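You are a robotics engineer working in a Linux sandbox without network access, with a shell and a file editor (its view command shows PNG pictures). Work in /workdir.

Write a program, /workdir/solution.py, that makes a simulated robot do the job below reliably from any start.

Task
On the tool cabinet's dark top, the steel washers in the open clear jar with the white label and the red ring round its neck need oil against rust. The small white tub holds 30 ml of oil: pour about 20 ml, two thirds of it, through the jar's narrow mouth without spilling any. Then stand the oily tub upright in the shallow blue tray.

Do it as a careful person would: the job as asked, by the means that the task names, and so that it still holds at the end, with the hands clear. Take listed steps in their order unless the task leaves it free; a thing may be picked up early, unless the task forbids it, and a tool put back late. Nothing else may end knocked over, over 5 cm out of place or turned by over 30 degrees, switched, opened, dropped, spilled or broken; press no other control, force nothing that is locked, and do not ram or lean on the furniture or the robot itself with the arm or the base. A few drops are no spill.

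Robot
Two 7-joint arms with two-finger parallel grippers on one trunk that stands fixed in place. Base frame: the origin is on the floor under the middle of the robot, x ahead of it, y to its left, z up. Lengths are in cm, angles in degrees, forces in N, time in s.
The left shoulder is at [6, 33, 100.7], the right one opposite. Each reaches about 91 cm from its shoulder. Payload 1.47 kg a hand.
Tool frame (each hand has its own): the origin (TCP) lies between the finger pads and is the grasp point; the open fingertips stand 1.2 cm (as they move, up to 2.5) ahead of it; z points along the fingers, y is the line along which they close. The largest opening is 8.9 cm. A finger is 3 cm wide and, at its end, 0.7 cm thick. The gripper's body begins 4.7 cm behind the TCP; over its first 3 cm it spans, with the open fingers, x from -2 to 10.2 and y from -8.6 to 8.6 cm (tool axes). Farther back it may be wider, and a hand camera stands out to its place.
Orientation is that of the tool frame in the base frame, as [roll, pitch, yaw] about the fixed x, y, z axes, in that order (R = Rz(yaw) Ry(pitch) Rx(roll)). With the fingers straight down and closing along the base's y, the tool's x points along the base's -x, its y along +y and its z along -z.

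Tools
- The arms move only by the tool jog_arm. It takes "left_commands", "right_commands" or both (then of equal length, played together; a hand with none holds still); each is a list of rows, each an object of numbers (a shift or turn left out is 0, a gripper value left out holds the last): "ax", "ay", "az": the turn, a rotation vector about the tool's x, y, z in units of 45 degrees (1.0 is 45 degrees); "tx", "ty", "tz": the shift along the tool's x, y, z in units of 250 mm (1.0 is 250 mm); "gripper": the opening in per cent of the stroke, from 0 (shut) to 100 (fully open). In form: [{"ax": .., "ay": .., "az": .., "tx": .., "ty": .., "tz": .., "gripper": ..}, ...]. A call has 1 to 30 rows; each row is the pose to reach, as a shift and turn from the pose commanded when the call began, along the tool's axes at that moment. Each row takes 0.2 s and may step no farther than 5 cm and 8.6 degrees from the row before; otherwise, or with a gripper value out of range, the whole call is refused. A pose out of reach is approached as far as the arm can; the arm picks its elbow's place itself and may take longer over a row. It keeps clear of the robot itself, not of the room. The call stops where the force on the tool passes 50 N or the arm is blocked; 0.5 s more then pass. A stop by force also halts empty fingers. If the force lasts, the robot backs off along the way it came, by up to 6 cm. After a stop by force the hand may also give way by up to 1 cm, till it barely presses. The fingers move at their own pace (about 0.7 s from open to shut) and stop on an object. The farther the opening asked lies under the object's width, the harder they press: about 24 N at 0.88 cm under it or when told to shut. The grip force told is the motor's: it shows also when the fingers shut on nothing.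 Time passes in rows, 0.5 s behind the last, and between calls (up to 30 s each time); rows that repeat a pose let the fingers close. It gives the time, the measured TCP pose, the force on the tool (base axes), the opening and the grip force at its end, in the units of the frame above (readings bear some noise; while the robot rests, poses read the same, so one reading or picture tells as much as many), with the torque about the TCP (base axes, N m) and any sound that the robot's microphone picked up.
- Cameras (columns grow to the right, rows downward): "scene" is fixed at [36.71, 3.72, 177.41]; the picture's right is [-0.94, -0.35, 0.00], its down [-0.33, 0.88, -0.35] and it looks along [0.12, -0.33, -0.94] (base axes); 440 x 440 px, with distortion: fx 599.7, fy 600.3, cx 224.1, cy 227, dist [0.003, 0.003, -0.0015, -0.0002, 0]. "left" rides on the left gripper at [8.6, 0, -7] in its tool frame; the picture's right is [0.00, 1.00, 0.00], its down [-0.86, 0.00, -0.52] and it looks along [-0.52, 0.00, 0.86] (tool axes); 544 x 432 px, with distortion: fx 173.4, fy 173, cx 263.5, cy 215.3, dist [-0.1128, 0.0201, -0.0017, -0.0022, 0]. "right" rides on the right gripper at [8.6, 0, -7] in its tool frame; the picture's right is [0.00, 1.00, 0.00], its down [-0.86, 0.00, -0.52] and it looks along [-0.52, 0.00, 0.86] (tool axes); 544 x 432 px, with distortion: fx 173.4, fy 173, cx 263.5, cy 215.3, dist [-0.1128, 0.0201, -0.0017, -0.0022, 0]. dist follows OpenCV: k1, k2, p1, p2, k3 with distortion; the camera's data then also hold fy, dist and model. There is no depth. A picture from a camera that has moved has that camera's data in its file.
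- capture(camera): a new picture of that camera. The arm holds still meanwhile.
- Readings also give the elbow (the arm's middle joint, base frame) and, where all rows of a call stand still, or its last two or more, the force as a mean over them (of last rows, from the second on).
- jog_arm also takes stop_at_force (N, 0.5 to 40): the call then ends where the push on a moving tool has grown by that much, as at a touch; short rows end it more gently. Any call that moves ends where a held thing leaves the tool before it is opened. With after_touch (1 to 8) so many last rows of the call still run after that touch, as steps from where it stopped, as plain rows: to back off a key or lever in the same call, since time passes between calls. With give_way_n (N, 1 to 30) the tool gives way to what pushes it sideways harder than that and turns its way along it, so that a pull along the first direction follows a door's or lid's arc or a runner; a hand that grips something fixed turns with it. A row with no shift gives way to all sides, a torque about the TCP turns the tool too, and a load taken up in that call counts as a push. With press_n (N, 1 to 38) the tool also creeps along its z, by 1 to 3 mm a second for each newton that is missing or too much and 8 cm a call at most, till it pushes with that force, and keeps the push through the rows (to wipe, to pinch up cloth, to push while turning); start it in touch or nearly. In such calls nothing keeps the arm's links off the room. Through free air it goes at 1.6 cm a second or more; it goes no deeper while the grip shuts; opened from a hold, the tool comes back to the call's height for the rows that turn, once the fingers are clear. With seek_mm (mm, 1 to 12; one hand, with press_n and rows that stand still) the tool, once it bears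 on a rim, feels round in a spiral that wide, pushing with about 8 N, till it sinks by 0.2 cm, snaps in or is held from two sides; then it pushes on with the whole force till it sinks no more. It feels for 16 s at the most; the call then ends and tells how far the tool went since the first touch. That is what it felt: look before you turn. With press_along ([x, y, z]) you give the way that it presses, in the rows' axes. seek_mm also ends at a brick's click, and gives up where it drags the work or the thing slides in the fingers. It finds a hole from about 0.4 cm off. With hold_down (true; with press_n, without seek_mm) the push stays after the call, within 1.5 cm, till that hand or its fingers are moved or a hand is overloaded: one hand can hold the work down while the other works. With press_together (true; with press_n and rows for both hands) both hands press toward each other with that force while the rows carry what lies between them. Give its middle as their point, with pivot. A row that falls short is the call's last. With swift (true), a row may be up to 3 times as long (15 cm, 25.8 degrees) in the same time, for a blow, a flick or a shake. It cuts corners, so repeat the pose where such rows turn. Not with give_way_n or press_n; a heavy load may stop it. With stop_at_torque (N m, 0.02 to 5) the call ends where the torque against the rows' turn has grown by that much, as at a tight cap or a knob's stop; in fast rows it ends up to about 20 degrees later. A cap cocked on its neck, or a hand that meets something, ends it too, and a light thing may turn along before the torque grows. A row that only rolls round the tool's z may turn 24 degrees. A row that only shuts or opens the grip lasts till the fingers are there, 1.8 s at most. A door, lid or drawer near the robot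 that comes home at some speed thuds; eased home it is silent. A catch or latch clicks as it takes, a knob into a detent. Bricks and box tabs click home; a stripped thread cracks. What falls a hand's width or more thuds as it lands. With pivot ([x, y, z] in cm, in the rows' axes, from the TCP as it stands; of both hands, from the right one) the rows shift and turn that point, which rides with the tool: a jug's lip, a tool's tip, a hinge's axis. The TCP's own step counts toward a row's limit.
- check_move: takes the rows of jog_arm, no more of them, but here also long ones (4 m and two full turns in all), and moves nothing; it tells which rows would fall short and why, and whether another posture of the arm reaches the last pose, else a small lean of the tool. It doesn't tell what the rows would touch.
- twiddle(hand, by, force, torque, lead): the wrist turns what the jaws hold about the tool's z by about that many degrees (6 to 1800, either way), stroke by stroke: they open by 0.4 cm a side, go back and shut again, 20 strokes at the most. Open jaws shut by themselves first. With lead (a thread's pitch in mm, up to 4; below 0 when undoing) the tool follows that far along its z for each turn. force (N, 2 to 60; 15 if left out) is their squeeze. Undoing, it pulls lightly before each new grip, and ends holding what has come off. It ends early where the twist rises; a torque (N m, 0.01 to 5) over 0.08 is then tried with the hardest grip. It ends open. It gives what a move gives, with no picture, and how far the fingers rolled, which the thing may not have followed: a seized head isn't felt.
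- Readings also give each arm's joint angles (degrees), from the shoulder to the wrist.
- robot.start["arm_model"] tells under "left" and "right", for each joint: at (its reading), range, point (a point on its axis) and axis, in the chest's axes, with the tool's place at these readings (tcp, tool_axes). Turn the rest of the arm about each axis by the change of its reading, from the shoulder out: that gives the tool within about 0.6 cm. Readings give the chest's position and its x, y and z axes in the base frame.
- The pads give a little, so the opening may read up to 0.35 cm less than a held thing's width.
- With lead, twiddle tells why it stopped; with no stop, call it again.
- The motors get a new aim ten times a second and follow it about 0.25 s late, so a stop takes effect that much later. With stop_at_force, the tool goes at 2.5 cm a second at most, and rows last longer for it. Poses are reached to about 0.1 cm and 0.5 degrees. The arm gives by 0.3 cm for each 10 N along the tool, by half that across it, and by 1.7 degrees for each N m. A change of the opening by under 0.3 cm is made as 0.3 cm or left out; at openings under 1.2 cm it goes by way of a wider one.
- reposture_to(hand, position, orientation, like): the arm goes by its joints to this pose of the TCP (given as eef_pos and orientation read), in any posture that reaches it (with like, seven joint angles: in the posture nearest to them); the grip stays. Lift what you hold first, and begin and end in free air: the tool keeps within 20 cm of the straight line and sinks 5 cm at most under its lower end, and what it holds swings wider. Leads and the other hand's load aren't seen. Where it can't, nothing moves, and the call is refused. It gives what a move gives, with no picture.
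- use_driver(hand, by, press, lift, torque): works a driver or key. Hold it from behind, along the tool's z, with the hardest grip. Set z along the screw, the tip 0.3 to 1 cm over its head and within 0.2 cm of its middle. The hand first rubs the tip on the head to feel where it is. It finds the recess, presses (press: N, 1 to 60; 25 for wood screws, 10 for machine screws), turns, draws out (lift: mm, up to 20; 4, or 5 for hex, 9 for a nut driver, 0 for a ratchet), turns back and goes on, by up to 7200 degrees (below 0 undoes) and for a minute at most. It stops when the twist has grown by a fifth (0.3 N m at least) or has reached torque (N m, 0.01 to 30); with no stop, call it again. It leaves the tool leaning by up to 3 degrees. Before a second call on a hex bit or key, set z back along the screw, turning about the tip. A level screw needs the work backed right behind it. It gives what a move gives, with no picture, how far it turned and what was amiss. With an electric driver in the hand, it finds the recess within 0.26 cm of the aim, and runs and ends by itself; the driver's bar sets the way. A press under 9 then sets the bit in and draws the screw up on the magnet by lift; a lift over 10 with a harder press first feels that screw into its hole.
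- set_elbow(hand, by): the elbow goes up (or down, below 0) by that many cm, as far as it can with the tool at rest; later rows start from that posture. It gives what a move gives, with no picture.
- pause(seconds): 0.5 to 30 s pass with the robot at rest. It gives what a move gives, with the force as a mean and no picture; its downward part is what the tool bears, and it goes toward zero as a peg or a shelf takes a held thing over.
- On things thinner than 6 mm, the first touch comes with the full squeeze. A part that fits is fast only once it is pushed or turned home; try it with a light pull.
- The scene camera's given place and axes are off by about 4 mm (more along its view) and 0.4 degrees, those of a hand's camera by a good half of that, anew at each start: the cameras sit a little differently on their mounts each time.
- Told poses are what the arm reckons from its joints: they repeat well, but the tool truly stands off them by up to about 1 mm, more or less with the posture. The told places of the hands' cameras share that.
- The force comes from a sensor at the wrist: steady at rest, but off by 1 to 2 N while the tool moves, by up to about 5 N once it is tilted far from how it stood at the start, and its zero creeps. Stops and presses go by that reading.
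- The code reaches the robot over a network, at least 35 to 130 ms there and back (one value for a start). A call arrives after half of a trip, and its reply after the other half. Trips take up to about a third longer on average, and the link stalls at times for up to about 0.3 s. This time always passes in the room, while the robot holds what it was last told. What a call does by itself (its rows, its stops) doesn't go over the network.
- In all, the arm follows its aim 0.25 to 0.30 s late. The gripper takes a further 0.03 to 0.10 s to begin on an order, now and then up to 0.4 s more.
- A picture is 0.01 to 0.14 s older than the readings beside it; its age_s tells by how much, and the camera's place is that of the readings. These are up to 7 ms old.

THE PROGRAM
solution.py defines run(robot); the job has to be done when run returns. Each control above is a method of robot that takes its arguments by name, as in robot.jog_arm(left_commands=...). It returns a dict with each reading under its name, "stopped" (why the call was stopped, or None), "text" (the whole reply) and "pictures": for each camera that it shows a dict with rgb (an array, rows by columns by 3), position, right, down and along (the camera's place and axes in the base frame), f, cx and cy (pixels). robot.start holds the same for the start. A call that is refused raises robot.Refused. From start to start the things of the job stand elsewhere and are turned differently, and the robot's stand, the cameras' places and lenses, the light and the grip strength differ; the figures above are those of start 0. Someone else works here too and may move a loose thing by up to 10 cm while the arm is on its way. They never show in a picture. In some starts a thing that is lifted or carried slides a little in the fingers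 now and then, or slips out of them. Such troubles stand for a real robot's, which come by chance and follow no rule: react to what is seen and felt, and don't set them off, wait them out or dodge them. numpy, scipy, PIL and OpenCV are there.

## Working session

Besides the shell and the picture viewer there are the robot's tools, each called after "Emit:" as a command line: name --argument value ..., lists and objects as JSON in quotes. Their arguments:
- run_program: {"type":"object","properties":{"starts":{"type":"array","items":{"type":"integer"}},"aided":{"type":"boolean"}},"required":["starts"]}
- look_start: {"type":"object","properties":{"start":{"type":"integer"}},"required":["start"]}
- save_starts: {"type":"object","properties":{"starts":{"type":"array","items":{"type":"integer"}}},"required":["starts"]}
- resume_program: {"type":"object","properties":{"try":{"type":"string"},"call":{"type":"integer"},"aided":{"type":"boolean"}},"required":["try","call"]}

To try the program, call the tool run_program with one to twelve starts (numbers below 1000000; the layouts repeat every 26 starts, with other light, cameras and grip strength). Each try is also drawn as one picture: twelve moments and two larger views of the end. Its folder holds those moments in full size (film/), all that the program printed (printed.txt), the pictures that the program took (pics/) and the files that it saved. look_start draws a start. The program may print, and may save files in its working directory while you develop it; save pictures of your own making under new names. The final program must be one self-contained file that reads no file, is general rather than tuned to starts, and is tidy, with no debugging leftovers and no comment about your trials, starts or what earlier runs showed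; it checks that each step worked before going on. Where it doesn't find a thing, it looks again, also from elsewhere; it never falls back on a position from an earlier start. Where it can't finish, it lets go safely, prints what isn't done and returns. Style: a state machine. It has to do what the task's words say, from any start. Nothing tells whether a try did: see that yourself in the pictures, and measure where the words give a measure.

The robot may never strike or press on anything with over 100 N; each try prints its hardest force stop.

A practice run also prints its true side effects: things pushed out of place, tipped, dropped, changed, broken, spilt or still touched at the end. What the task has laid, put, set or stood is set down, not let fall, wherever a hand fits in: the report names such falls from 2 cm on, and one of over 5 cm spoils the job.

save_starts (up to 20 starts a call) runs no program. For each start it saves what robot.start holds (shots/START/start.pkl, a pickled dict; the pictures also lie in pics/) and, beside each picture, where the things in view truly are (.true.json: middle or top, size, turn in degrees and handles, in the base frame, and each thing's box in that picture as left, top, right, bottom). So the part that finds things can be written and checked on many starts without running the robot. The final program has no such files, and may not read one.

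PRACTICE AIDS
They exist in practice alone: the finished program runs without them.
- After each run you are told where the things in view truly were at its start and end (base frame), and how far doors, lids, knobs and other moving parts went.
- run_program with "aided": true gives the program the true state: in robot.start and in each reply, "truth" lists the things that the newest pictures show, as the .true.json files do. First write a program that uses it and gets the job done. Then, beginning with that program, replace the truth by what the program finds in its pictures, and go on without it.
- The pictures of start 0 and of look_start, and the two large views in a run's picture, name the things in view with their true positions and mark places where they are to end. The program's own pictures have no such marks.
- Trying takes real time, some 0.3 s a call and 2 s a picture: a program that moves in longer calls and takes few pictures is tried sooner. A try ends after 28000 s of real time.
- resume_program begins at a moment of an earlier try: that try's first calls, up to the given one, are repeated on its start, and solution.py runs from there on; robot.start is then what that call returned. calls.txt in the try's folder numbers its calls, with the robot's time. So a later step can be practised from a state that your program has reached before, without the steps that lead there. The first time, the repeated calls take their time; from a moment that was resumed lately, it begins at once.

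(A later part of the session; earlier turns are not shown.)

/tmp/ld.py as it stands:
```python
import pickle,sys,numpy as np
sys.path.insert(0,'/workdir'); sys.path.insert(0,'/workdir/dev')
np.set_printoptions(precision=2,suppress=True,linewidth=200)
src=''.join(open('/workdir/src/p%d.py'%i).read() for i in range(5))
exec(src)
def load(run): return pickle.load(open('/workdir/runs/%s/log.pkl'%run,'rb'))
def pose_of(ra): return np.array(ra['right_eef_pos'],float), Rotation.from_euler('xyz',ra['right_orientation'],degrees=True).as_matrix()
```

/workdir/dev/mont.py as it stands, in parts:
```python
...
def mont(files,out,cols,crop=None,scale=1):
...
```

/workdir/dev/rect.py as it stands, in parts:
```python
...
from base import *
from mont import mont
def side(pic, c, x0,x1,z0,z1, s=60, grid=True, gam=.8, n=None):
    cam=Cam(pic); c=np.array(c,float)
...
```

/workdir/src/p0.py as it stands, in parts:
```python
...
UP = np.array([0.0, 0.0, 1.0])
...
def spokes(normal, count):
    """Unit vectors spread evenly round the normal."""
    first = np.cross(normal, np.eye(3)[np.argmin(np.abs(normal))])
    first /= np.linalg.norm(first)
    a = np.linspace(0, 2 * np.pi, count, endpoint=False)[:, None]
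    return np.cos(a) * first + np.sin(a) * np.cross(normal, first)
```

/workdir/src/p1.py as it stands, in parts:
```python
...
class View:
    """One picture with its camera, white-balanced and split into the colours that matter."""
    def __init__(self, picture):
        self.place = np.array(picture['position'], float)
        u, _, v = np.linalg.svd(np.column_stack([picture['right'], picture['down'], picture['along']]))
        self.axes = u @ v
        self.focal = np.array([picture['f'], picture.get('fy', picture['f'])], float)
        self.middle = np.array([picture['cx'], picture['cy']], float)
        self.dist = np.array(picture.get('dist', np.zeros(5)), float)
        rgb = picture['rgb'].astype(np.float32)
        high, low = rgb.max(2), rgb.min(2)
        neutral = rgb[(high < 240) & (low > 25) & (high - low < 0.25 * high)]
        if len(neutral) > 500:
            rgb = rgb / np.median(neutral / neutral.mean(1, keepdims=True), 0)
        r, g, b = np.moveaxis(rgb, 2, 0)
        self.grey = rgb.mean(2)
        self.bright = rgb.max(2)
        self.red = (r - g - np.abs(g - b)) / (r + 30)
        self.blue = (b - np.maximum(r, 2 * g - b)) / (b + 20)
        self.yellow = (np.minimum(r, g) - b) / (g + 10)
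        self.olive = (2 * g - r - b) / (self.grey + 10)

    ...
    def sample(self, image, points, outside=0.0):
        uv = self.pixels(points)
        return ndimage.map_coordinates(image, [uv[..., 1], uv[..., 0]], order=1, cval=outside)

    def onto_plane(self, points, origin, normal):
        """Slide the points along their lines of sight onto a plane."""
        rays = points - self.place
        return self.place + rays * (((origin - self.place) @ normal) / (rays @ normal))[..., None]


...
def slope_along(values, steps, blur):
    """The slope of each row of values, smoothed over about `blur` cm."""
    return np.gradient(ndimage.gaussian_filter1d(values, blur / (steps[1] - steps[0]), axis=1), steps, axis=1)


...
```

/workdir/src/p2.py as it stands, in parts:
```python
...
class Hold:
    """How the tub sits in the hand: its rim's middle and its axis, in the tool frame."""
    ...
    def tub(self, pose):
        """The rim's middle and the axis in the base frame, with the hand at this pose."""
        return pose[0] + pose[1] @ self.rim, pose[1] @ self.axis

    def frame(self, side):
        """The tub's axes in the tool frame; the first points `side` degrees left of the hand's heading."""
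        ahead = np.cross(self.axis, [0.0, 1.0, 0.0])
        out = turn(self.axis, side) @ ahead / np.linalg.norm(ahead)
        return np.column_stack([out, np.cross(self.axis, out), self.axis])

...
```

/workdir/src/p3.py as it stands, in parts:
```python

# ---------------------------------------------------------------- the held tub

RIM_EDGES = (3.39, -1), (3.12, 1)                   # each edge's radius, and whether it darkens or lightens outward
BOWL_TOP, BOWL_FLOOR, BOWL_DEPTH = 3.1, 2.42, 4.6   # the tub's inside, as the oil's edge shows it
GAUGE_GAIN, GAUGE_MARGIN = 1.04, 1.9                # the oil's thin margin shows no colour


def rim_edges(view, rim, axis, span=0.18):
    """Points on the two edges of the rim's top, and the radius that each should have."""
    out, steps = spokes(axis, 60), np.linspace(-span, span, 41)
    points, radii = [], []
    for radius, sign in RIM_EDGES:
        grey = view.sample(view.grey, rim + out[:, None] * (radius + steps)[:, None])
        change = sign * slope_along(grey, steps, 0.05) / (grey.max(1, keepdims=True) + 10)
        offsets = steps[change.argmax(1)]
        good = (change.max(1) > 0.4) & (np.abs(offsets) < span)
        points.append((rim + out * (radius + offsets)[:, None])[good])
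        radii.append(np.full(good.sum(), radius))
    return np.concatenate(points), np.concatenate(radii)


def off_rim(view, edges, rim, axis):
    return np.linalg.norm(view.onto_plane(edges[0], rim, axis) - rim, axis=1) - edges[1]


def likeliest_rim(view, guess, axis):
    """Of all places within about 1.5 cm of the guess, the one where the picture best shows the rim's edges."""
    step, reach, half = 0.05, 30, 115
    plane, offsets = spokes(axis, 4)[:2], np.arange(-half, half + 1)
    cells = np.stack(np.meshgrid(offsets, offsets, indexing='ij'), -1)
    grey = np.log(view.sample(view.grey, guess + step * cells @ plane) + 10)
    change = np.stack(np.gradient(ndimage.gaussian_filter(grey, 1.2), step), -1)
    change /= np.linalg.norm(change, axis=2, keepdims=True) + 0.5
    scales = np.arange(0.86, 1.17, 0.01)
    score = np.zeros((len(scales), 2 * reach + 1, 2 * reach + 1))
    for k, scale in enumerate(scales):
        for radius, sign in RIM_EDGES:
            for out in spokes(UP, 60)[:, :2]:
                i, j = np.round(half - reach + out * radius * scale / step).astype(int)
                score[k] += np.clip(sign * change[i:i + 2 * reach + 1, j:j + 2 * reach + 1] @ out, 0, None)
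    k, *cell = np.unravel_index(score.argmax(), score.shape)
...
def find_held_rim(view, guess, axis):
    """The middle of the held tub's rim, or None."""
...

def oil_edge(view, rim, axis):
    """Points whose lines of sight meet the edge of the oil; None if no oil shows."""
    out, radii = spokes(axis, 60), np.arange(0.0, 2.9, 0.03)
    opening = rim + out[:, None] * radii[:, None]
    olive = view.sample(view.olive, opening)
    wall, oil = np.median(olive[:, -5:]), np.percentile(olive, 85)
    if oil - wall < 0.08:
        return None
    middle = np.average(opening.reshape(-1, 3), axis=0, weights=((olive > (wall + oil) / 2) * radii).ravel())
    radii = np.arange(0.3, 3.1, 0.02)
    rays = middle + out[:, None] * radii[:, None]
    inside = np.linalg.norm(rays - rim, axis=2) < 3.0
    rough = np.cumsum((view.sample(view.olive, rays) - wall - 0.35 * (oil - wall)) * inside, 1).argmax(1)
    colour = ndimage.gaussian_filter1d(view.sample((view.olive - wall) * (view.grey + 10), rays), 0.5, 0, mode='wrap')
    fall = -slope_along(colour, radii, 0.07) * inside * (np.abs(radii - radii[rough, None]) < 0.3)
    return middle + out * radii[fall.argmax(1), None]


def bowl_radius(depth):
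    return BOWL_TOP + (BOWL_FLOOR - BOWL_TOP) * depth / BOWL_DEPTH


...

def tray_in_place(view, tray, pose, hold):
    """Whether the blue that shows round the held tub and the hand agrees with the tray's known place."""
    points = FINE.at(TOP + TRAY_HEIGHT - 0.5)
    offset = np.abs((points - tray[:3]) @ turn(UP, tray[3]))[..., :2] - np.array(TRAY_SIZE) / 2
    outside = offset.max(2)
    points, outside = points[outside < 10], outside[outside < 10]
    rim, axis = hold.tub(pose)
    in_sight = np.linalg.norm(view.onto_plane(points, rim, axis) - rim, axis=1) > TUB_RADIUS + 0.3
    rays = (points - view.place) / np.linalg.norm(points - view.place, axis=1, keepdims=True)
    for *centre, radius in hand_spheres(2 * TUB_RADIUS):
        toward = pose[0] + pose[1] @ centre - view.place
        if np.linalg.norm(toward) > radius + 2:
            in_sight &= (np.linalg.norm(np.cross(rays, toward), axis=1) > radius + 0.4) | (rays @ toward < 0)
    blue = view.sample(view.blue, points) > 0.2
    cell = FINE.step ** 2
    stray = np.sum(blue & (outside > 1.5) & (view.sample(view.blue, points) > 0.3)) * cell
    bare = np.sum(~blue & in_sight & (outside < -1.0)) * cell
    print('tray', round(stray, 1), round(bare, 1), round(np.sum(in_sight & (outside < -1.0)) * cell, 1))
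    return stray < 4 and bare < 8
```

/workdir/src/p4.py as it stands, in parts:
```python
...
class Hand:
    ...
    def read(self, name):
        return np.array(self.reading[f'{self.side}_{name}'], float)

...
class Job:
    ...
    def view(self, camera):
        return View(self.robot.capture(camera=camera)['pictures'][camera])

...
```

View /tmp/m.png

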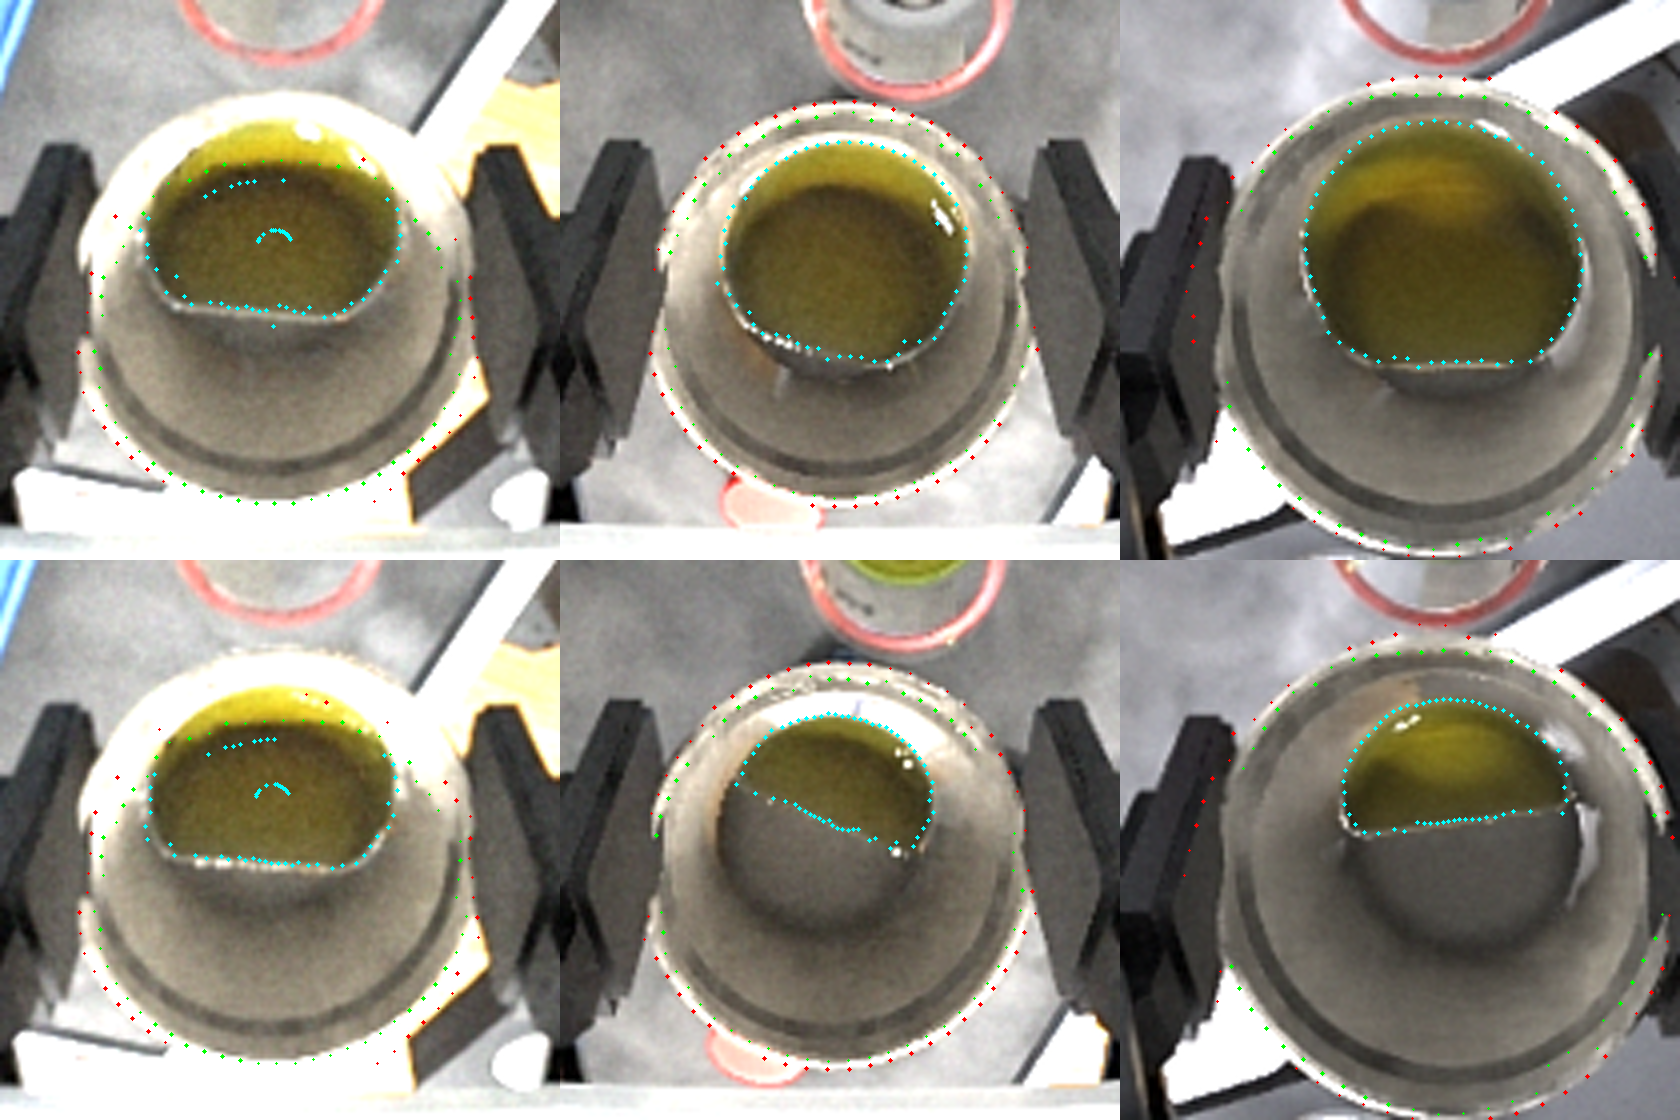

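```bash
cd /workdir; cat > /tmp/mk.py <<'E'
exec(open('/tmp/ld.py').read())
import glob,os
LEFT={1:12,2:13,4:11,5:22,6:12,7:14,8:8,11:11,13:19,15:12,17:13,18:17}
D=[]
for r in sorted(glob.glob('/workdir/runs/019_*')+glob.glob('/workdir/runs/0[2-9]*_*')):
    r=os.path.basename(r); seen=set(); poured=False
    if not os.path.exists('/workdir/runs/%s/log.pkl'%r): continue
    for e in load(r):
        if e['tag'] in('pour','held'): poured=True
        if e['cam']=='right' and e['hold'] and e['truth'] and e['tag'] not in ('search','held','e0','e33','c25'):
            t=[x for x in e['truth'] if x['name']=='tub']
            if not t: continue
            if r=='021_start15' and e['tag'] in seen: continue
            seen.add(e['tag']); t=t[0]
            V=29.3 if not poured or r=='022_start23' else LEFT[int(r[9:])] if r[:3]=='021' else np.nan
            D.append(dict(run=r,tag=e['tag'],pic=e['pic'],pose=pose_of(e['ra']),centre=np.array(t['centre']),tilt=t['tilt'],V=V,gap=e['ra']['right_finger_gap'],hold=e['hold']))
pickle.dump(D,open('/tmp/hd.pkl','wb')); print(len(D))
E
python /tmp/mk.py
cat > /tmp/b5.py <<'E'
exec(open('/tmp/ld.py').read())
import matplotlib; matplotlib.use('Agg'); import matplotlib.pyplot as plt
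D=pickle.load(open('/tmp/hd.pkl','rb')); P=[]
radii=np.arange(1.0,3.9,.02); az=np.radians(np.arange(0,360,6))
for d in D:
    rim,ax=Hold().tub(d['pose'])
    if abs(d['tilt']-np.degrees(np.arccos(ax[2])))>1.2 or d['tag'] not in('lift','aim','back','c33','up','deliver','pour'): continue
    v=View(d['pic']); c=find_held_rim(v,rim,ax)
    if c is None or (abs(off_rim(v,rim_edges(v,c,ax),c,ax))<.08).sum()<78: continue
    F=d['pose'][1]@Hold().frame(0); out=np.cos(az)[:,None]*F[:,0]+np.sin(az)[:,None]*F[:,1]
    g=slope_along(np.log(v.sample(v.grey,c+out[:,None]*radii[:,None])+10),radii,.05)
    P.append((g/(abs(g)+.5),d['tilt']>20))
print(len(P))
f,a=plt.subplots(2,2,figsize=(16,10))
for k in (0,1):
    A=np.array([p for p,t in P if t==k])
    a[k,0].imshow(A.mean(0),extent=(1,3.9,360,0),aspect='auto',vmin=-.7,vmax=.7,cmap='bwr'); a[k,1].imshow(abs(A).mean(0),extent=(1,3.9,360,0),aspect='auto')
plt.tight_layout(); plt.savefig('/tmp/m.png',dpi=80)
E
python /tmp/b5.py
```

```text
232Traceback (most recent call last):
  File "/tmp/b5.py", line 2, in <module>
    import matplotlib; matplotlib.use('Agg'); import matplotlib.pyplot as plt
    ^^^^^^^^^^^^^^^^^
ModuleNotFoundError: No module named 'matplotlib'
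```

View /tmp/m.png

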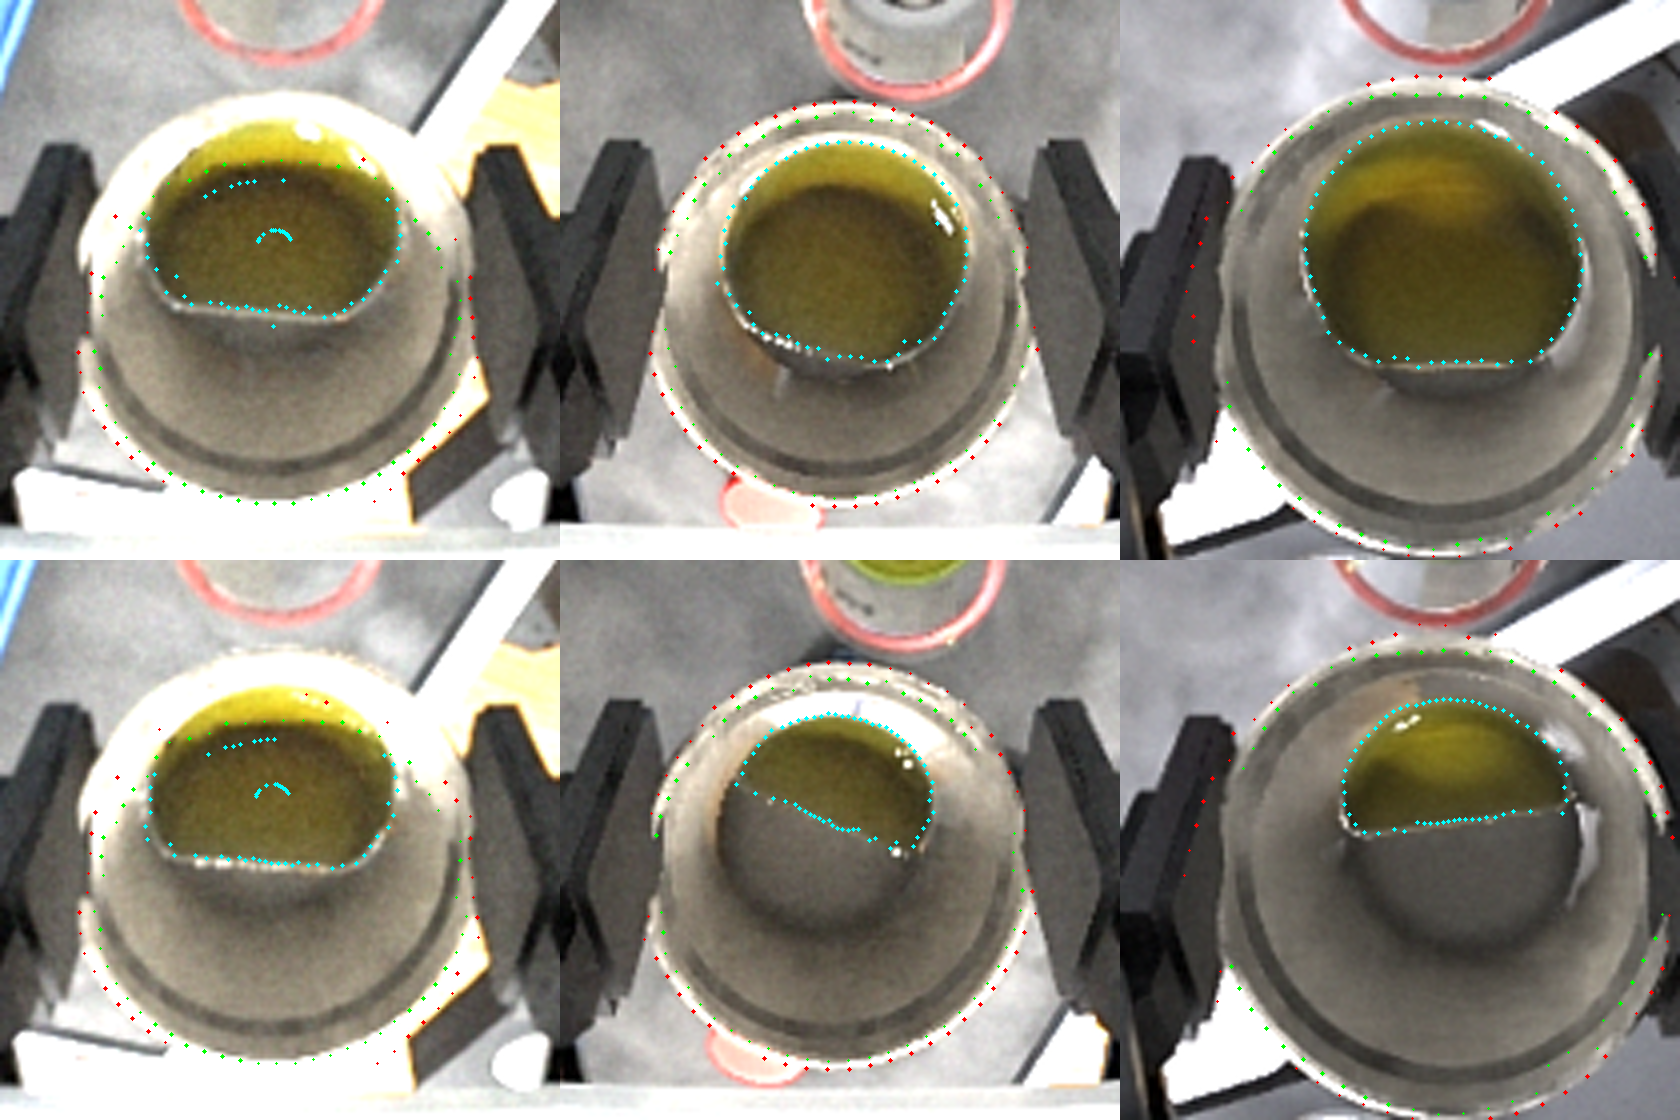

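```bash
cd /workdir; python - <<'E'
s=open('/tmp/b5.py').read()
s=s.replace("import matplotlib; matplotlib.use('Agg'); import matplotlib.pyplot as plt\n","from mont import mont\n")
s=s[:s.index('f,a=plt')]+'''
ims=[]
for k in (0,1):
    A=np.array([p for p,t in P if t==k])
    for M in (A.mean(0)/1.4+.5, abs(A).mean(0)):
        im=cv2.resize(cv2.applyColorMap(np.clip(M*255,0,255).astype(np.uint8),cv2.COLORMAP_JET)[...,::-1],None,fx=4,fy=5,interpolation=cv2.INTER_NEAREST).copy()
        for r in (1.5,2,2.5,3,3.5): cv2.putText(im,str(r),(int((r-1)*200),12),0,.4,(0,0,0))
        ims.append(im)
    for a0,a1 in ((55,60),(0,5),(8,12),(18,22),(26,35)):
        m=A[:,a0:a1].mean((0,1)); print(k,a0*6,[(round(radii[i],2),round(m[i],2)) for i in range(1,len(m)-1) if abs(m[i])>.15 and (m[i]-m[i-1])*(m[i+1]-m[i])<0])
mont(ims,'/tmp/m.png',2)
'''
open('/tmp/b5.py','w').write(s)
E
python /tmp/b5.py | sed 's/np.float64//g;s/np.float32//g'
```

```text
101
0 330 [((1.72), (-0.41)), ((1.98), (0.68)), ((2.04), (0.65)), ((2.12), (0.68)), ((2.56), (0.21)), ((2.76), (0.77)), ((2.98), (-0.52)), ((3.14), (0.76)), ((3.36), (-0.91))]
0 0 [((1.56), (-0.32)), ((1.62), (-0.31)), ((1.74), (-0.38)), ((1.98), (0.69)), ((2.06), (0.68)), ((2.1), (0.68)), ((2.56), (0.15)), ((2.76), (0.74)), ((2.96), (-0.46)), ((3.14), (0.8)), ((3.38), (-0.93))]
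0 48 [((1.48), (-0.48)), ((1.92), (0.7)), ((1.98), (0.7)), ((2.06), (0.72)), ((2.26), (0.29)), ((2.4), (0.45)), ((2.58), (0.3)), ((2.74), (0.5)), ((2.96), (-0.38)), ((3.18), (0.87)), ((3.44), (-0.91)), ((3.68), (0.22)), ((3.72), (0.22)), ((3.74), (0.22))]
0 108 [((1.22), (-0.39)), ((1.26), (-0.38)), ((1.4), (-0.48)), ((1.76), (0.64)), ((1.86), (0.58)), ((1.98), (0.66)), ((2.18), (0.33)), ((2.3), (0.38)), ((2.84), (-0.81)), ((3.1), (0.8)), ((3.4), (-0.65)), ((3.58), (0.21)), ((3.82), (-0.18))]
0 156 [((1.34), (-0.47)), ((1.66), (0.59)), ((1.82), (0.44)), ((1.96), (0.63)), ((2.46), (0.18)), ((2.58), (0.22)), ((2.86), (-0.8)), ((3.12), (0.78)), ((3.48), (0.18)), ((3.8), (0.4))]
1 330 [((1.32), (-0.29)), ((1.42), (-0.26)), ((1.48), (-0.28)), ((1.86), (0.45)), ((1.94), (0.43)), ((2.12), (0.51)), ((2.14), (0.51)), ((2.16), (0.51)), ((2.26), (0.48)), ((2.36), (0.54)), ((3.14), (0.79)), ((3.4), (-0.61)), ((3.58), (0.15))]
1 0 [((1.28), (-0.3)), ((1.4), (-0.23)), ((1.48), (-0.27)), ((1.82), (0.47)), ((1.98), (0.39)), ((2.24), (0.48)), ((2.26), (0.47)), ((2.38), (0.59)), ((3.14), (0.81)), ((3.38), (-0.8))]
1 48 [((1.46), (-0.39)), ((1.9), (0.51)), ((1.96), (0.5)), ((2.16), (0.57)), ((3.18), (0.83)), ((3.42), (-0.8)), ((3.66), (0.21)), ((3.76), (0.16)), ((3.82), (0.19))]
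1 108 [((1.32), (-0.4)), ((1.76), (0.47)), ((1.78), (0.47)), ((1.86), (0.48)), ((2.04), (0.42)), ((2.06), (0.42)), ((2.22), (0.33)), ((2.32), (0.36)), ((2.84), (-0.73)), ((3.1), (0.67)), ((3.4), (-0.58))]
1 156 [((1.04), (0.21)), ((1.26), (-0.5)), ((1.62), (0.54)), ((1.86), (0.39)), ((1.98), (0.41)), ((2.44), (0.19)), ((2.56), (0.22)), ((2.86), (-0.71)), ((3.14), (0.67)), ((3.3), (0.37)), ((3.5), (0.62)), ((3.7), (0.18)), ((3.8), (0.25))]/tmp/b5.py:7: RuntimeWarning: invalid value encountered in arccos
  if abs(d['tilt']-np.degrees(np.arccos(ax[2])))>1.2 or d['tag'] not in('lift','aim','back','c33','up','deliver','pour'): continue
```

View /tmp/m.png

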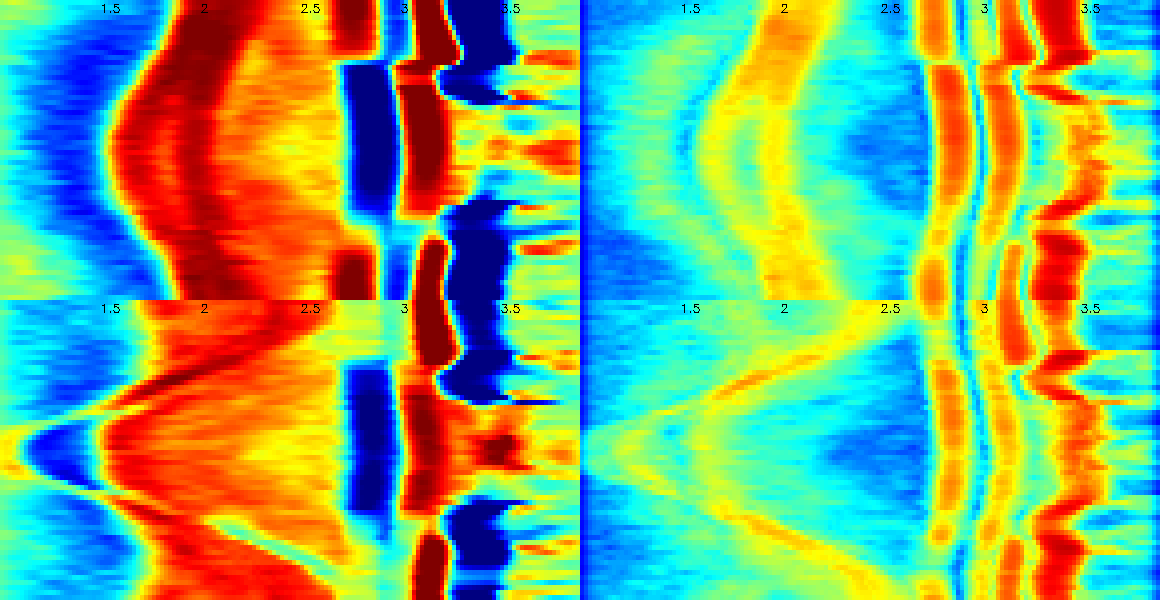

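```bash
cd /workdir; cat > /tmp/b6.py <<'E'
exec(open('/tmp/ld.py').read())
D=pickle.load(open('/tmp/hd.pkl','rb')); last=None; s=''
for d in D:
    p,R=d['pose']; F=R@Hold().frame(0); c=F.T@(d['centre']-p)+[0,0,1.55]; dt=d['tilt']-np.degrees(np.arccos(min(1,F[2,2])))
    if d['run']!=last: s+='\n'+d['run']; last=d['run']; prev=None
    cur=np.r_[c,dt/10,d['gap']*3]
    if prev is None or abs(cur-prev).max()>.22: s+=' | %s %.1f,%.1f,%.1f t%+.0f g%.2f'%(d['tag'],*c,dt,d['gap']); prev=cur
print(s)
E
python /tmp/b6.py
```

```text
019_start0 | lift -0.2,-0.1,-0.0 t-0 g6.68 | deliver -0.2,0.1,0.0 t+4 g6.61
019_start12 | lift 0.2,0.1,-0.1 t-0 g6.68
019_start20 | lift 0.3,-0.1,-0.0 t-0 g6.80 | aim 0.3,0.0,-0.0 t-1 g6.71 | deliver 0.3,0.1,-0.0 t+6 g6.61
019_start22 | lift -0.0,-0.0,-0.0 t-0 g6.93 | aim -0.1,-0.0,-0.1 t-3 g6.75 | deliver -0.1,-0.0,-0.0 t+3 g6.69
019_start3 | lift 0.1,0.1,-0.0 t-0 g6.77 | aim 0.3,0.1,-0.0 t-1 g6.63
019_start9 | lift -0.3,-0.1,0.0 t-0 g6.63 | deliver -0.3,0.1,-0.0 t+3 g6.59
020_start1 | lift 0.1,0.0,-0.1 t-0 g6.87
020_start10 | lift 0.3,-0.0,0.0 t-0 g6.84
020_start14 | lift -0.1,0.0,-0.1 t-0 g6.87
020_start19 | lift -0.1,-0.1,-0.1 t-0 g6.89
020_start2 | lift -0.0,-0.1,-0.1 t-0 g6.69
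020_start27 | lift -0.2,0.1,-0.1 t-0 g6.83
020_start4 | lift -0.1,-0.2,-0.8 t+2 g6.95
020_start45 | lift 0.2,-0.0,-0.1 t-0 g6.90
020_start5 | lift -0.0,-0.1,-0.0 t+0 g6.95 | c33 -0.2,0.1,-0.1 t-4 g6.85
020_start8 | lift -0.0,-0.1,-0.1 t-0 g6.95
021_start1 | lift -0.1,0.0,-0.1 t-0 g6.87
021_start11 | lift -0.0,-0.1,-0.2 t-0 g6.80
021_start13 | lift 0.1,-0.1,-0.1 t-0 g6.83
021_start15 | lift -0.1,-0.2,0.1 t-0 g6.83
021_start17 | lift 0.3,-0.0,-1.4 t+2 g6.64 | aim 0.2,0.3,-1.5 t-4 g6.59 | c0 0.2,0.4,-1.1 t+1 g6.53 | c33 0.1,0.4,-1.1 t-7 g6.53
021_start18 | lift 0.3,-0.0,0.0 t-0 g6.76
021_start2 | lift 0.0,-0.1,-0.0 t-0 g6.69
021_start4 | lift -0.1,-0.2,-0.1 t-0 g6.93 | carry -0.3,-0.1,-0.1 t+1 g6.93 | back -0.4,-0.0,-0.2 t-1 g6.93 | c0 -0.2,-0.1,-0.1 t+1 g6.93
021_start5 | lift -0.1,-0.1,-0.1 t-0 g6.95 | back -0.0,0.1,-0.2 t-3 g6.92 | up -0.2,-0.0,-0.2 t+3 g6.92 | c33 -0.1,0.0,-0.2 t-6 g6.85
021_start6 | lift -0.2,0.1,0.0 t-0 g6.95 | c0 -0.3,0.2,0.0 t+3 g6.92 | c33 -0.2,0.1,0.1 t-2 g6.92
021_start7 | lift -0.0,-0.0,-0.2 t+0 g6.92
021_start8 | lift 0.2,-0.0,-0.0 t-0 g6.95
022_start1 | lift -0.0,-0.1,-0.1 t-0 g6.87
022_start15 | lift -0.2,-0.1,-0.1 t-0 g6.83
022_start17 | lift 0.1,-0.2,-0.1 t+5 g6.59 | aim 0.1,-0.3,-0.1 t-2 g6.56 | pour 0.1,-0.4,0.1 t-5 g6.48 | deliver 0.2,-0.4,0.0 t-2 g6.48 | set_down 0.0,-0.4,0.3 t-1 g6.48 | lift 0.1,-0.0,0.4 t-0 g6.59 | set_down 0.1,-0.2,0.5 t+4 g6.59
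022_start20 | lift 0.4,-0.1,0.0 t-0 g6.80 | set_down 0.3,0.0,-0.1 t-0 g6.68
022_start21 | lift -0.2,0.1,-0.1 t-0 g6.88 | lift 0.2,0.0,0.0 t-0 g6.59
022_start23 | lift 0.1,0.1,-1.2 t+9 g6.64 | aim 0.1,-0.0,-1.1 t-9 g6.64 | deliver 0.2,0.4,-1.1 t-5 g6.56
022_start5 | lift -0.2,-0.0,-0.1 t-0 g6.95
022_start9 | lift -0.2,-0.1,-2.1 t-0 g6.63 | carry -0.2,0.1,-1.9 t+4 g6.63 | aim -0.1,0.2,-2.0 t-2 g6.63 | deliver -0.3,0.3,-1.5 t+8 g6.51 | set_down -0.6,0.4,-1.2 t+15 g6.47
```

```bash
cd /workdir/src; python - <<'E'
p3=open('p3.py').read()
tray=p3[p3.index('def tray_in_place'):]
oil=p3[p3.index('def oil_edge'):p3.index('def bowl_radius')]
new='''
# ---------------------------------------------------------------- the held tub

# The rim shows three circular edges. For each: its radius, its depth under the top, and whether the picture
# gets lighter (1), darker (-1) or either (0) outward across it, on the far and on the near side.
RIM_EDGES = (2.95, 0.5, 0, -1), (3.13, 0.0, 1, 1), (3.43, 0.0, 0, 0)
BOWL = 3.1, 2.42, 4.6               # the tub's inside: its radius at the top and at the floor, and its depth
GAUGE_GAIN, GAUGE_MARGIN = 1.04, 1.9  # the oil's thin margin shows no colour


def rim_probes(view, axis):
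    """For points along the rim's edges, clear of the fingers: the way outward, radius, depth and sense."""
    out = spokes(axis, 60)
    near = out @ view.axes[:, 1]
    out, near = out[np.abs(near) > 0.2], near[np.abs(near) > 0.2]
    rows = [(radius, depth, near_sense if side > 0 else far_sense)
            for radius, depth, far_sense, near_sense in RIM_EDGES for side in near]
    return np.tile(out, (len(RIM_EDGES), 1)), *np.transpose(rows)


def likeliest_rim(view, guess, axis):
    """The place within about 2 cm of the guess where the picture best shows the rim's edges, and how well."""
    step, reach, half = 0.06, 25, 100
    plane, offsets = spokes(axis, 4)[:2], np.arange(-half, half + 1)
    cells = np.stack(np.meshgrid(offsets, offsets, indexing='ij'), -1)
    grey = np.log(view.sample(view.grey, guess + step * cells @ plane) + 10)
    change = np.stack(np.gradient(ndimage.gaussian_filter(grey, 1.0), step), -1)
    change /= np.linalg.norm(change, axis=2, keepdims=True) + 0.4
    outs, radii, depths, senses = rim_probes(view, axis)
    edges = view.onto_plane(guess + outs * radii[:, None] - axis * depths[:, None], guess, axis) - guess
    scales, size = np.arange(0.78, 1.2, 0.012), 2 * reach + 1
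    score = np.zeros((len(scales), size, size))
    for edge, out, sense in zip(edges @ plane.T, outs @ plane.T, senses):
        rise = change @ out
        match = sense * rise if sense else 0.7 * np.abs(rise)
        for k, (i, j) in enumerate(np.round(half - reach + np.outer(scales, edge) / step).astype(int)):
            score[k] += match[i:i + size, j:j + size]
    k, *cell = np.unravel_index(score.argmax(), score.shape)
    place = guess + step * (np.array(cell) - reach) @ plane
    return view.place + (place - view.place) / scales[k], score.max() / len(edges)


def rim_edges(view, rim, axis):
    """Points whose lines of sight meet the rim's edges, each with the radius and depth of its edge."""
    outs, radii, depths, senses = rim_probes(view, axis)
    steps = np.linspace(-0.15, 0.15, 31)
    points = rim + outs[:, None] * (radii[:, None] + steps)[..., None] - axis * depths[:, None, None]
    rise = slope_along(np.log(view.sample(view.grey, points) + 10), steps, 0.04)
    match = np.where(senses[:, None] == 0, np.abs(rise), senses[:, None] * rise)
    best = match.argmax(1)
    good = (match.max(1) > 0.4) & (best > 0) & (best < len(steps) - 1)
    return points[good, best[good]], radii[good], depths[good]


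def off_rim(view, edges, rim, axis):
    points, radii, depths = edges
    middles = rim - depths[:, None] * axis
    return np.linalg.norm(view.onto_plane(points, middles, axis) - middles, axis=1) - radii


'''+oil+'''def off_bowl(view, shore, rim, axis, surface):
    """How far each point of the oil's edge is from the tub's inside, with the oil's surface at this height."""
    offset = view.onto_plane(shore, surface * UP, UP) - rim
    depth = -offset @ axis
    off_wall = np.linalg.norm(offset + depth[:, None] * axis, axis=1) - bowl_radius(depth)
    return np.maximum(off_wall, (depth - BOWL[2]) / max(0.2, np.hypot(*axis[:2])))


def bowl_radius(depth):
    return BOWL[0] + (BOWL[1] - BOWL[0]) * depth / BOWL[2]


def oil_volume(rim, axis, surface):
    depth = np.linspace(0, BOWL[2], 121)[1::2]
    radius = bowl_radius(depth)
    chord = np.clip((rim[2] - depth * axis[2] - surface) / (np.hypot(*axis[:2]) + 1e-6) / radius, -1, 1)
    areas = radius ** 2 * (np.arccos(chord) - chord * np.sqrt(1 - chord ** 2))
    return GAUGE_GAIN * BOWL[2] * areas.mean() + GAUGE_MARGIN


def sight_tub(view, guess, axis):
    """The held tub's rim, its axis and the volume of oil in it (None if that does not show); None if no tub shows."""
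    sideways = spokes(axis, 4)

    def leaning(lean):
        direction = axis + lean @ sideways[:2]
        return direction / np.linalg.norm(direction)

    def misfit(x):
        normal = leaning(x[3:5])
        oil = [] if shore is None else off_bowl(view, shore, x[:3], normal, x[5])
        return np.r_[off_rim(view, edges, x[:3], normal), 0.3 * x[3:5], oil]

    leans = 0.18 * np.array([[0, 0], [1, 0], [-1, 0], [0, 1], [0, -1]])
    (rim, score), lean = max(((likeliest_rim(view, guess, leaning(lean)), lean) for lean in leans), key=lambda t: t[0][1])
    x = np.r_[rim, lean, rim[2] - 3.0]
    for loss in ('soft_l1', 'soft_l1', 'cauchy'):
        edges, shore = rim_edges(view, x[:3], leaning(x[3:5])), oil_edge(view, x[:3], leaning(x[3:5]))
        x = optimize.least_squares(misfit, x, loss=loss, f_scale=0.04).x
    rim, axis = x[:3], leaning(x[3:5])
    n = np.sum(np.abs(off_rim(view, edges, rim, axis)) < 0.07)
    fr = 0 if shore is None else np.mean(np.abs(off_bowl(view, shore, rim, axis, x[5])) < 0.12)
    return rim, axis, oil_volume(rim, axis, x[5]), score, n, fr, edges, shore, x[5]


'''
open('p3.py','w').write(new+tray)
p1=open('p1.py').read()
p1=p1.replace("return self.place + rays * (((origin - self.place) @ normal) / (rays @ normal))[..., None]","return self.place + rays * ((origin - self.place) @ normal / (rays @ normal))[..., None]")
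open('p1.py','w').write(p1)
E
cat > /tmp/c1.py <<'E'
exec(open('/tmp/ld.py').read())
from multiprocessing import Pool
import time
D=pickle.load(open('/tmp/hd.pkl','rb'))
def f(k):
    d=D[k]; v=View(d['pic']); t=time.time(); o=sight_tub(v,*Hold().tub(d['pose'])); return o,time.time()-t
O=Pool(8).map(f,range(len(D))); print('time',np.mean([o[1] for o in O]))
O=[o[0] for o in O]; pickle.dump(O,open('/tmp/ho.pkl','wb'))
rows=[]
for d,o in zip(D,O):
    F=d['pose'][1]@Hold().frame(0); d['err']=F.T@(o[0]-2.25*o[1]-d['centre']); d['dt']=np.degrees(np.arccos(o[1][2]))-d['tilt']
for d,o in zip(D,O):
    med=np.median([e['err'] for e in D if e['run']==d['run']],0); d['rel']=d['err']-med
    if abs(d['rel']).max()>.25 or abs(d['dt'])>5 or (d['tilt']>20 and (abs(o[2]-d['V'])>2.2 or o[5]<.6)): print(d['run'],d['tag'],'rel',d['rel'],'tilt %d %+.1f V %.1f/%.1f score %.2f n %d fr %.2f'%(d['tilt'],d['dt'],o[2],d['V'],o[3],o[4],o[5]))
for name,sel in (('up full',lambda d:d['tilt']<20 and d['V']>29),('up low',lambda d:d['tilt']<20 and not d['V']>29),('tilt full',lambda d:d['tilt']>20 and d['V']>29),('tilt low',lambda d:d['tilt']>20 and not d['V']>29)):
    I=[k for k,d in enumerate(D) if sel(d)]; g=lambda f:np.array([f(D[k],O[k]) for k in I],float)
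    print(name,len(I),'err',g(lambda d,o:d['err']).mean(0),'rel',g(lambda d,o:d['rel']).std(0),'dt %.1f %.1f'%(g(lambda d,o:d['dt']).mean(),g(lambda d,o:d['dt']).std()),'dV %.1f %.1f'%(np.nanmean(g(lambda d,o:o[2]-d['V'])),np.nanstd(g(lambda d,o:o[2]-d['V']))),'min',g(lambda d,o:o[3:6]).min(0),'med',np.median(g(lambda d,o:o[3:6]),0))
E
nproc; OMP_NUM_THREADS=1 python /tmp/c1.py
```

```text
2
time 4.003838279123964
019_start0 lift rel [-0.05  0.08 -0.  ] tilt 0 +7.6 V 40.9/29.3 score 0.63 n 135 fr 0.73
019_start12 lift rel [-0.08 -0.04  0.01] tilt 0 +5.0 V 37.7/29.3 score 0.62 n 135 fr 0.88
019_start20 lift rel [-0.07  0.    0.  ] tilt 0 +5.0 V 40.4/29.3 score 0.61 n 131 fr 0.95
019_start22 lift rel [-0.16  0.   -0.04] tilt 0 +5.2 V 38.5/29.3 score 0.64 n 136 fr 0.97
019_start22 carry rel [ 0.27  0.26 -2.22] tilt 1 +19.4 V 36.0/29.3 score 0.44 n 70 fr 0.47
020_start1 c0 rel [-0.03 -0.1   0.09] tilt 0 +10.9 V 42.4/29.3 score 0.65 n 146 fr 0.65
020_start1 c37 rel [-0.08  0.07 -0.08] tilt 37 +6.0 V 27.5/29.3 score 0.61 n 122 fr 0.78
020_start10 lift rel [-0.03  0.11  0.01] tilt 0 +5.1 V 40.0/29.3 score 0.66 n 141 fr 0.88
020_start10 c33 rel [ 0.   -0.07 -0.01] tilt 32 +6.9 V 29.4/29.3 score 0.63 n 133 fr 0.87
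020_start10 c37 rel [ 0.04 -0.11 -0.06] tilt 37 +5.2 V 29.4/29.3 score 0.62 n 135 fr 0.87
020_start2 lift rel [0.09 0.   0.  ] tilt 0 +5.0 V 39.5/29.3 score 0.63 n 130 fr 0.85
020_start2 c0 rel [-0.02 -0.   -0.06] tilt 0 +5.1 V 39.6/29.3 score 0.66 n 138 fr 0.98
020_start2 c37 rel [-0.03 -0.05  0.05] tilt 37 +6.6 V 28.5/29.3 score 0.64 n 126 fr 0.83
020_start45 c0 rel [ 0.06 -0.   -0.01] tilt 0 +5.1 V 39.2/29.3 score 0.66 n 139 fr 0.97
020_start45 c37 rel [-0.02  0.02  0.01] tilt 37 +6.1 V 28.7/29.3 score 0.62 n 134 fr 0.92
021_start1 lift rel [ 0.    0.   -0.05] tilt 0 +5.9 V 40.1/29.3 score 0.62 n 124 fr 0.48
021_start1 carry rel [ 0.01 -0.09  0.  ] tilt 0 +6.0 V 37.3/29.3 score 0.60 n 123 fr 0.90
021_start1 back rel [-0.07  0.11  0.07] tilt 33 +6.4 V 11.9/12.0 score 0.59 n 117 fr 0.67
021_start1 c33 rel [-0.13  0.05 -0.09] tilt 33 +5.5 V 11.2/12.0 score 0.59 n 136 fr 0.62
021_start11 lift rel [-0.03 -0.08  0.05] tilt 0 +6.5 V 40.5/29.3 score 0.63 n 139 fr 0.68
021_start11 aim rel [ 0.07 -0.09 -0.06] tilt 33 +5.2 V 29.0/29.3 score 0.61 n 144 fr 0.85
021_start11 up rel [-0.13  0.04  0.17] tilt 1 +8.6 V 8.7/11.0 score 0.62 n 145 fr 0.32
021_start13 lift rel [-0.02 -0.01 -0.04] tilt 0 +8.4 V 41.6/29.3 score 0.62 n 144 fr 0.77
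021_start13 back rel [-0.14  0.01  0.  ] tilt 33 +11.7 V 18.5/19.0 score 0.58 n 139 fr 0.83
021_start13 c33 rel [-0.13  0.08  0.04] tilt 33 +10.6 V 18.6/19.0 score 0.63 n 145 fr 0.73
021_start15 lift rel [-0.15  0.07 -0.09] tilt 0 +5.1 V 37.6/29.3 score 0.62 n 127 fr 0.82
021_start15 carry rel [-0.01  0.07 -0.04] tilt 0 +5.2 V 37.9/29.3 score 0.57 n 115 fr 0.88
021_start17 aim rel [ 0.1  -0.07 -0.  ] tilt 33 -6.8 V 34.3/29.3 score 0.58 n 94 fr 0.85
021_start18 carry rel [0.02 0.02 0.01] tilt 0 +5.5 V 39.0/29.3 score 0.68 n 149 fr 0.97
021_start18 aim rel [ 0.    0.04 -0.01] tilt 33 +6.1 V 29.0/29.3 score 0.62 n 132 fr 0.82
021_start18 c33 rel [-0.04 -0.01  0.04] tilt 33 +6.8 V 16.8/17.0 score 0.62 n 136 fr 0.93
021_start2 lift rel [ 0.    0.   -0.06] tilt 0 +5.3 V 39.4/29.3 score 0.64 n 134 fr 0.80
021_start7 c33 rel [0.   0.05 0.  ] tilt 31 +5.3 V 14.1/14.0 score 0.60 n 129 fr 0.87
021_start8 aim rel [-0.11 -0.09 -0.11] tilt 33 +7.2 V 28.7/29.3 score 0.63 n 138 fr 0.83
022_start1 lift rel [-0.03  0.   -0.03] tilt 0 +9.0 V 41.5/29.3 score 0.64 n 139 fr 0.47
022_start1 carry rel [ 0.01 -0.08  0.  ] tilt 0 +7.9 V 37.5/29.3 score 0.60 n 133 fr 0.68
022_start15 lift rel [-0.13  0.03  0.01] tilt 0 +6.8 V 37.9/29.3 score 0.62 n 136 fr 0.75
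022_start15 carry rel [-0.02  0.01 -0.02] tilt 1 +6.0 V 38.9/29.3 score 0.58 n 125 fr 0.85
022_start23 lift rel [-0.01 -0.07  0.02] tilt 9 -6.5 V 39.6/29.3 score 0.61 n 125 fr 0.68
022_start23 aim rel [-0.17 -0.07 -0.29] tilt 38 +8.9 V 28.5/29.3 score 0.59 n 99 fr 0.80
022_start23 aim rel [-1.19  0.07 -0.66] tilt 38 +36.0 V 11.3/29.3 score 0.58 n 90 fr 0.27
022_start23 aim rel [-1.18  0.02 -0.89] tilt 37 +34.5 V 13.3/29.3 score 0.59 n 97 fr 0.27
022_start23 pour rel [-1.16  0.08 -0.87] tilt 36 +35.0 V 9.2/29.3 score 0.59 n 86 fr 0.22
022_start23 set_down rel [-0.06 -0.02 -0.48] tilt 10 -7.7 V 40.1/29.3 score 0.49 n 99 fr 0.63
022_start9 lift rel [0.09 0.15 0.26] tilt 0 +1.8 V 33.5/29.3 score 0.58 n 116 fr 0.68
022_start9 set_down rel [-0.37 -0.01 -1.12] tilt 20 -13.1 V 5.5/nan score 0.47 n 96 fr 0.40
022_start9 set_down rel [-0.48  0.17 -1.02] tilt 20 -12.2 V 6.8/nan score 0.49 n 79 fr 0.52
up full 79 err [ 0.02  0.05 -0.08] rel [0.07 0.06 0.26] dt 3.7 3.5 dV 9.2 1.8 min [ 0.44 70.    0.38] med [  0.63 132.     0.9 ]
up low 57 err [ 0.02 -0.02 -0.  ] rel [0.04 0.06 0.06] dt 1.2 2.3 dV 5.2 2.7 min [  0.52 107.     0.32] med [  0.62 121.     0.8 ]
tilt full 57 err [-0.02  0.02 -0.1 ] rel [0.27 0.07 0.2 ] dt 4.4 7.7 dV -1.1 4.1 min [ 0.55 86.    0.22] med [  0.61 123.     0.88]
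tilt low 37 err [ 0.04 -0.02 -0.02] rel [0.07 0.07 0.07] dt 3.1 2.6 dV -0.1 0.5 min [ 0.5  99.    0.62] med [  0.61 122.     0.92]
```

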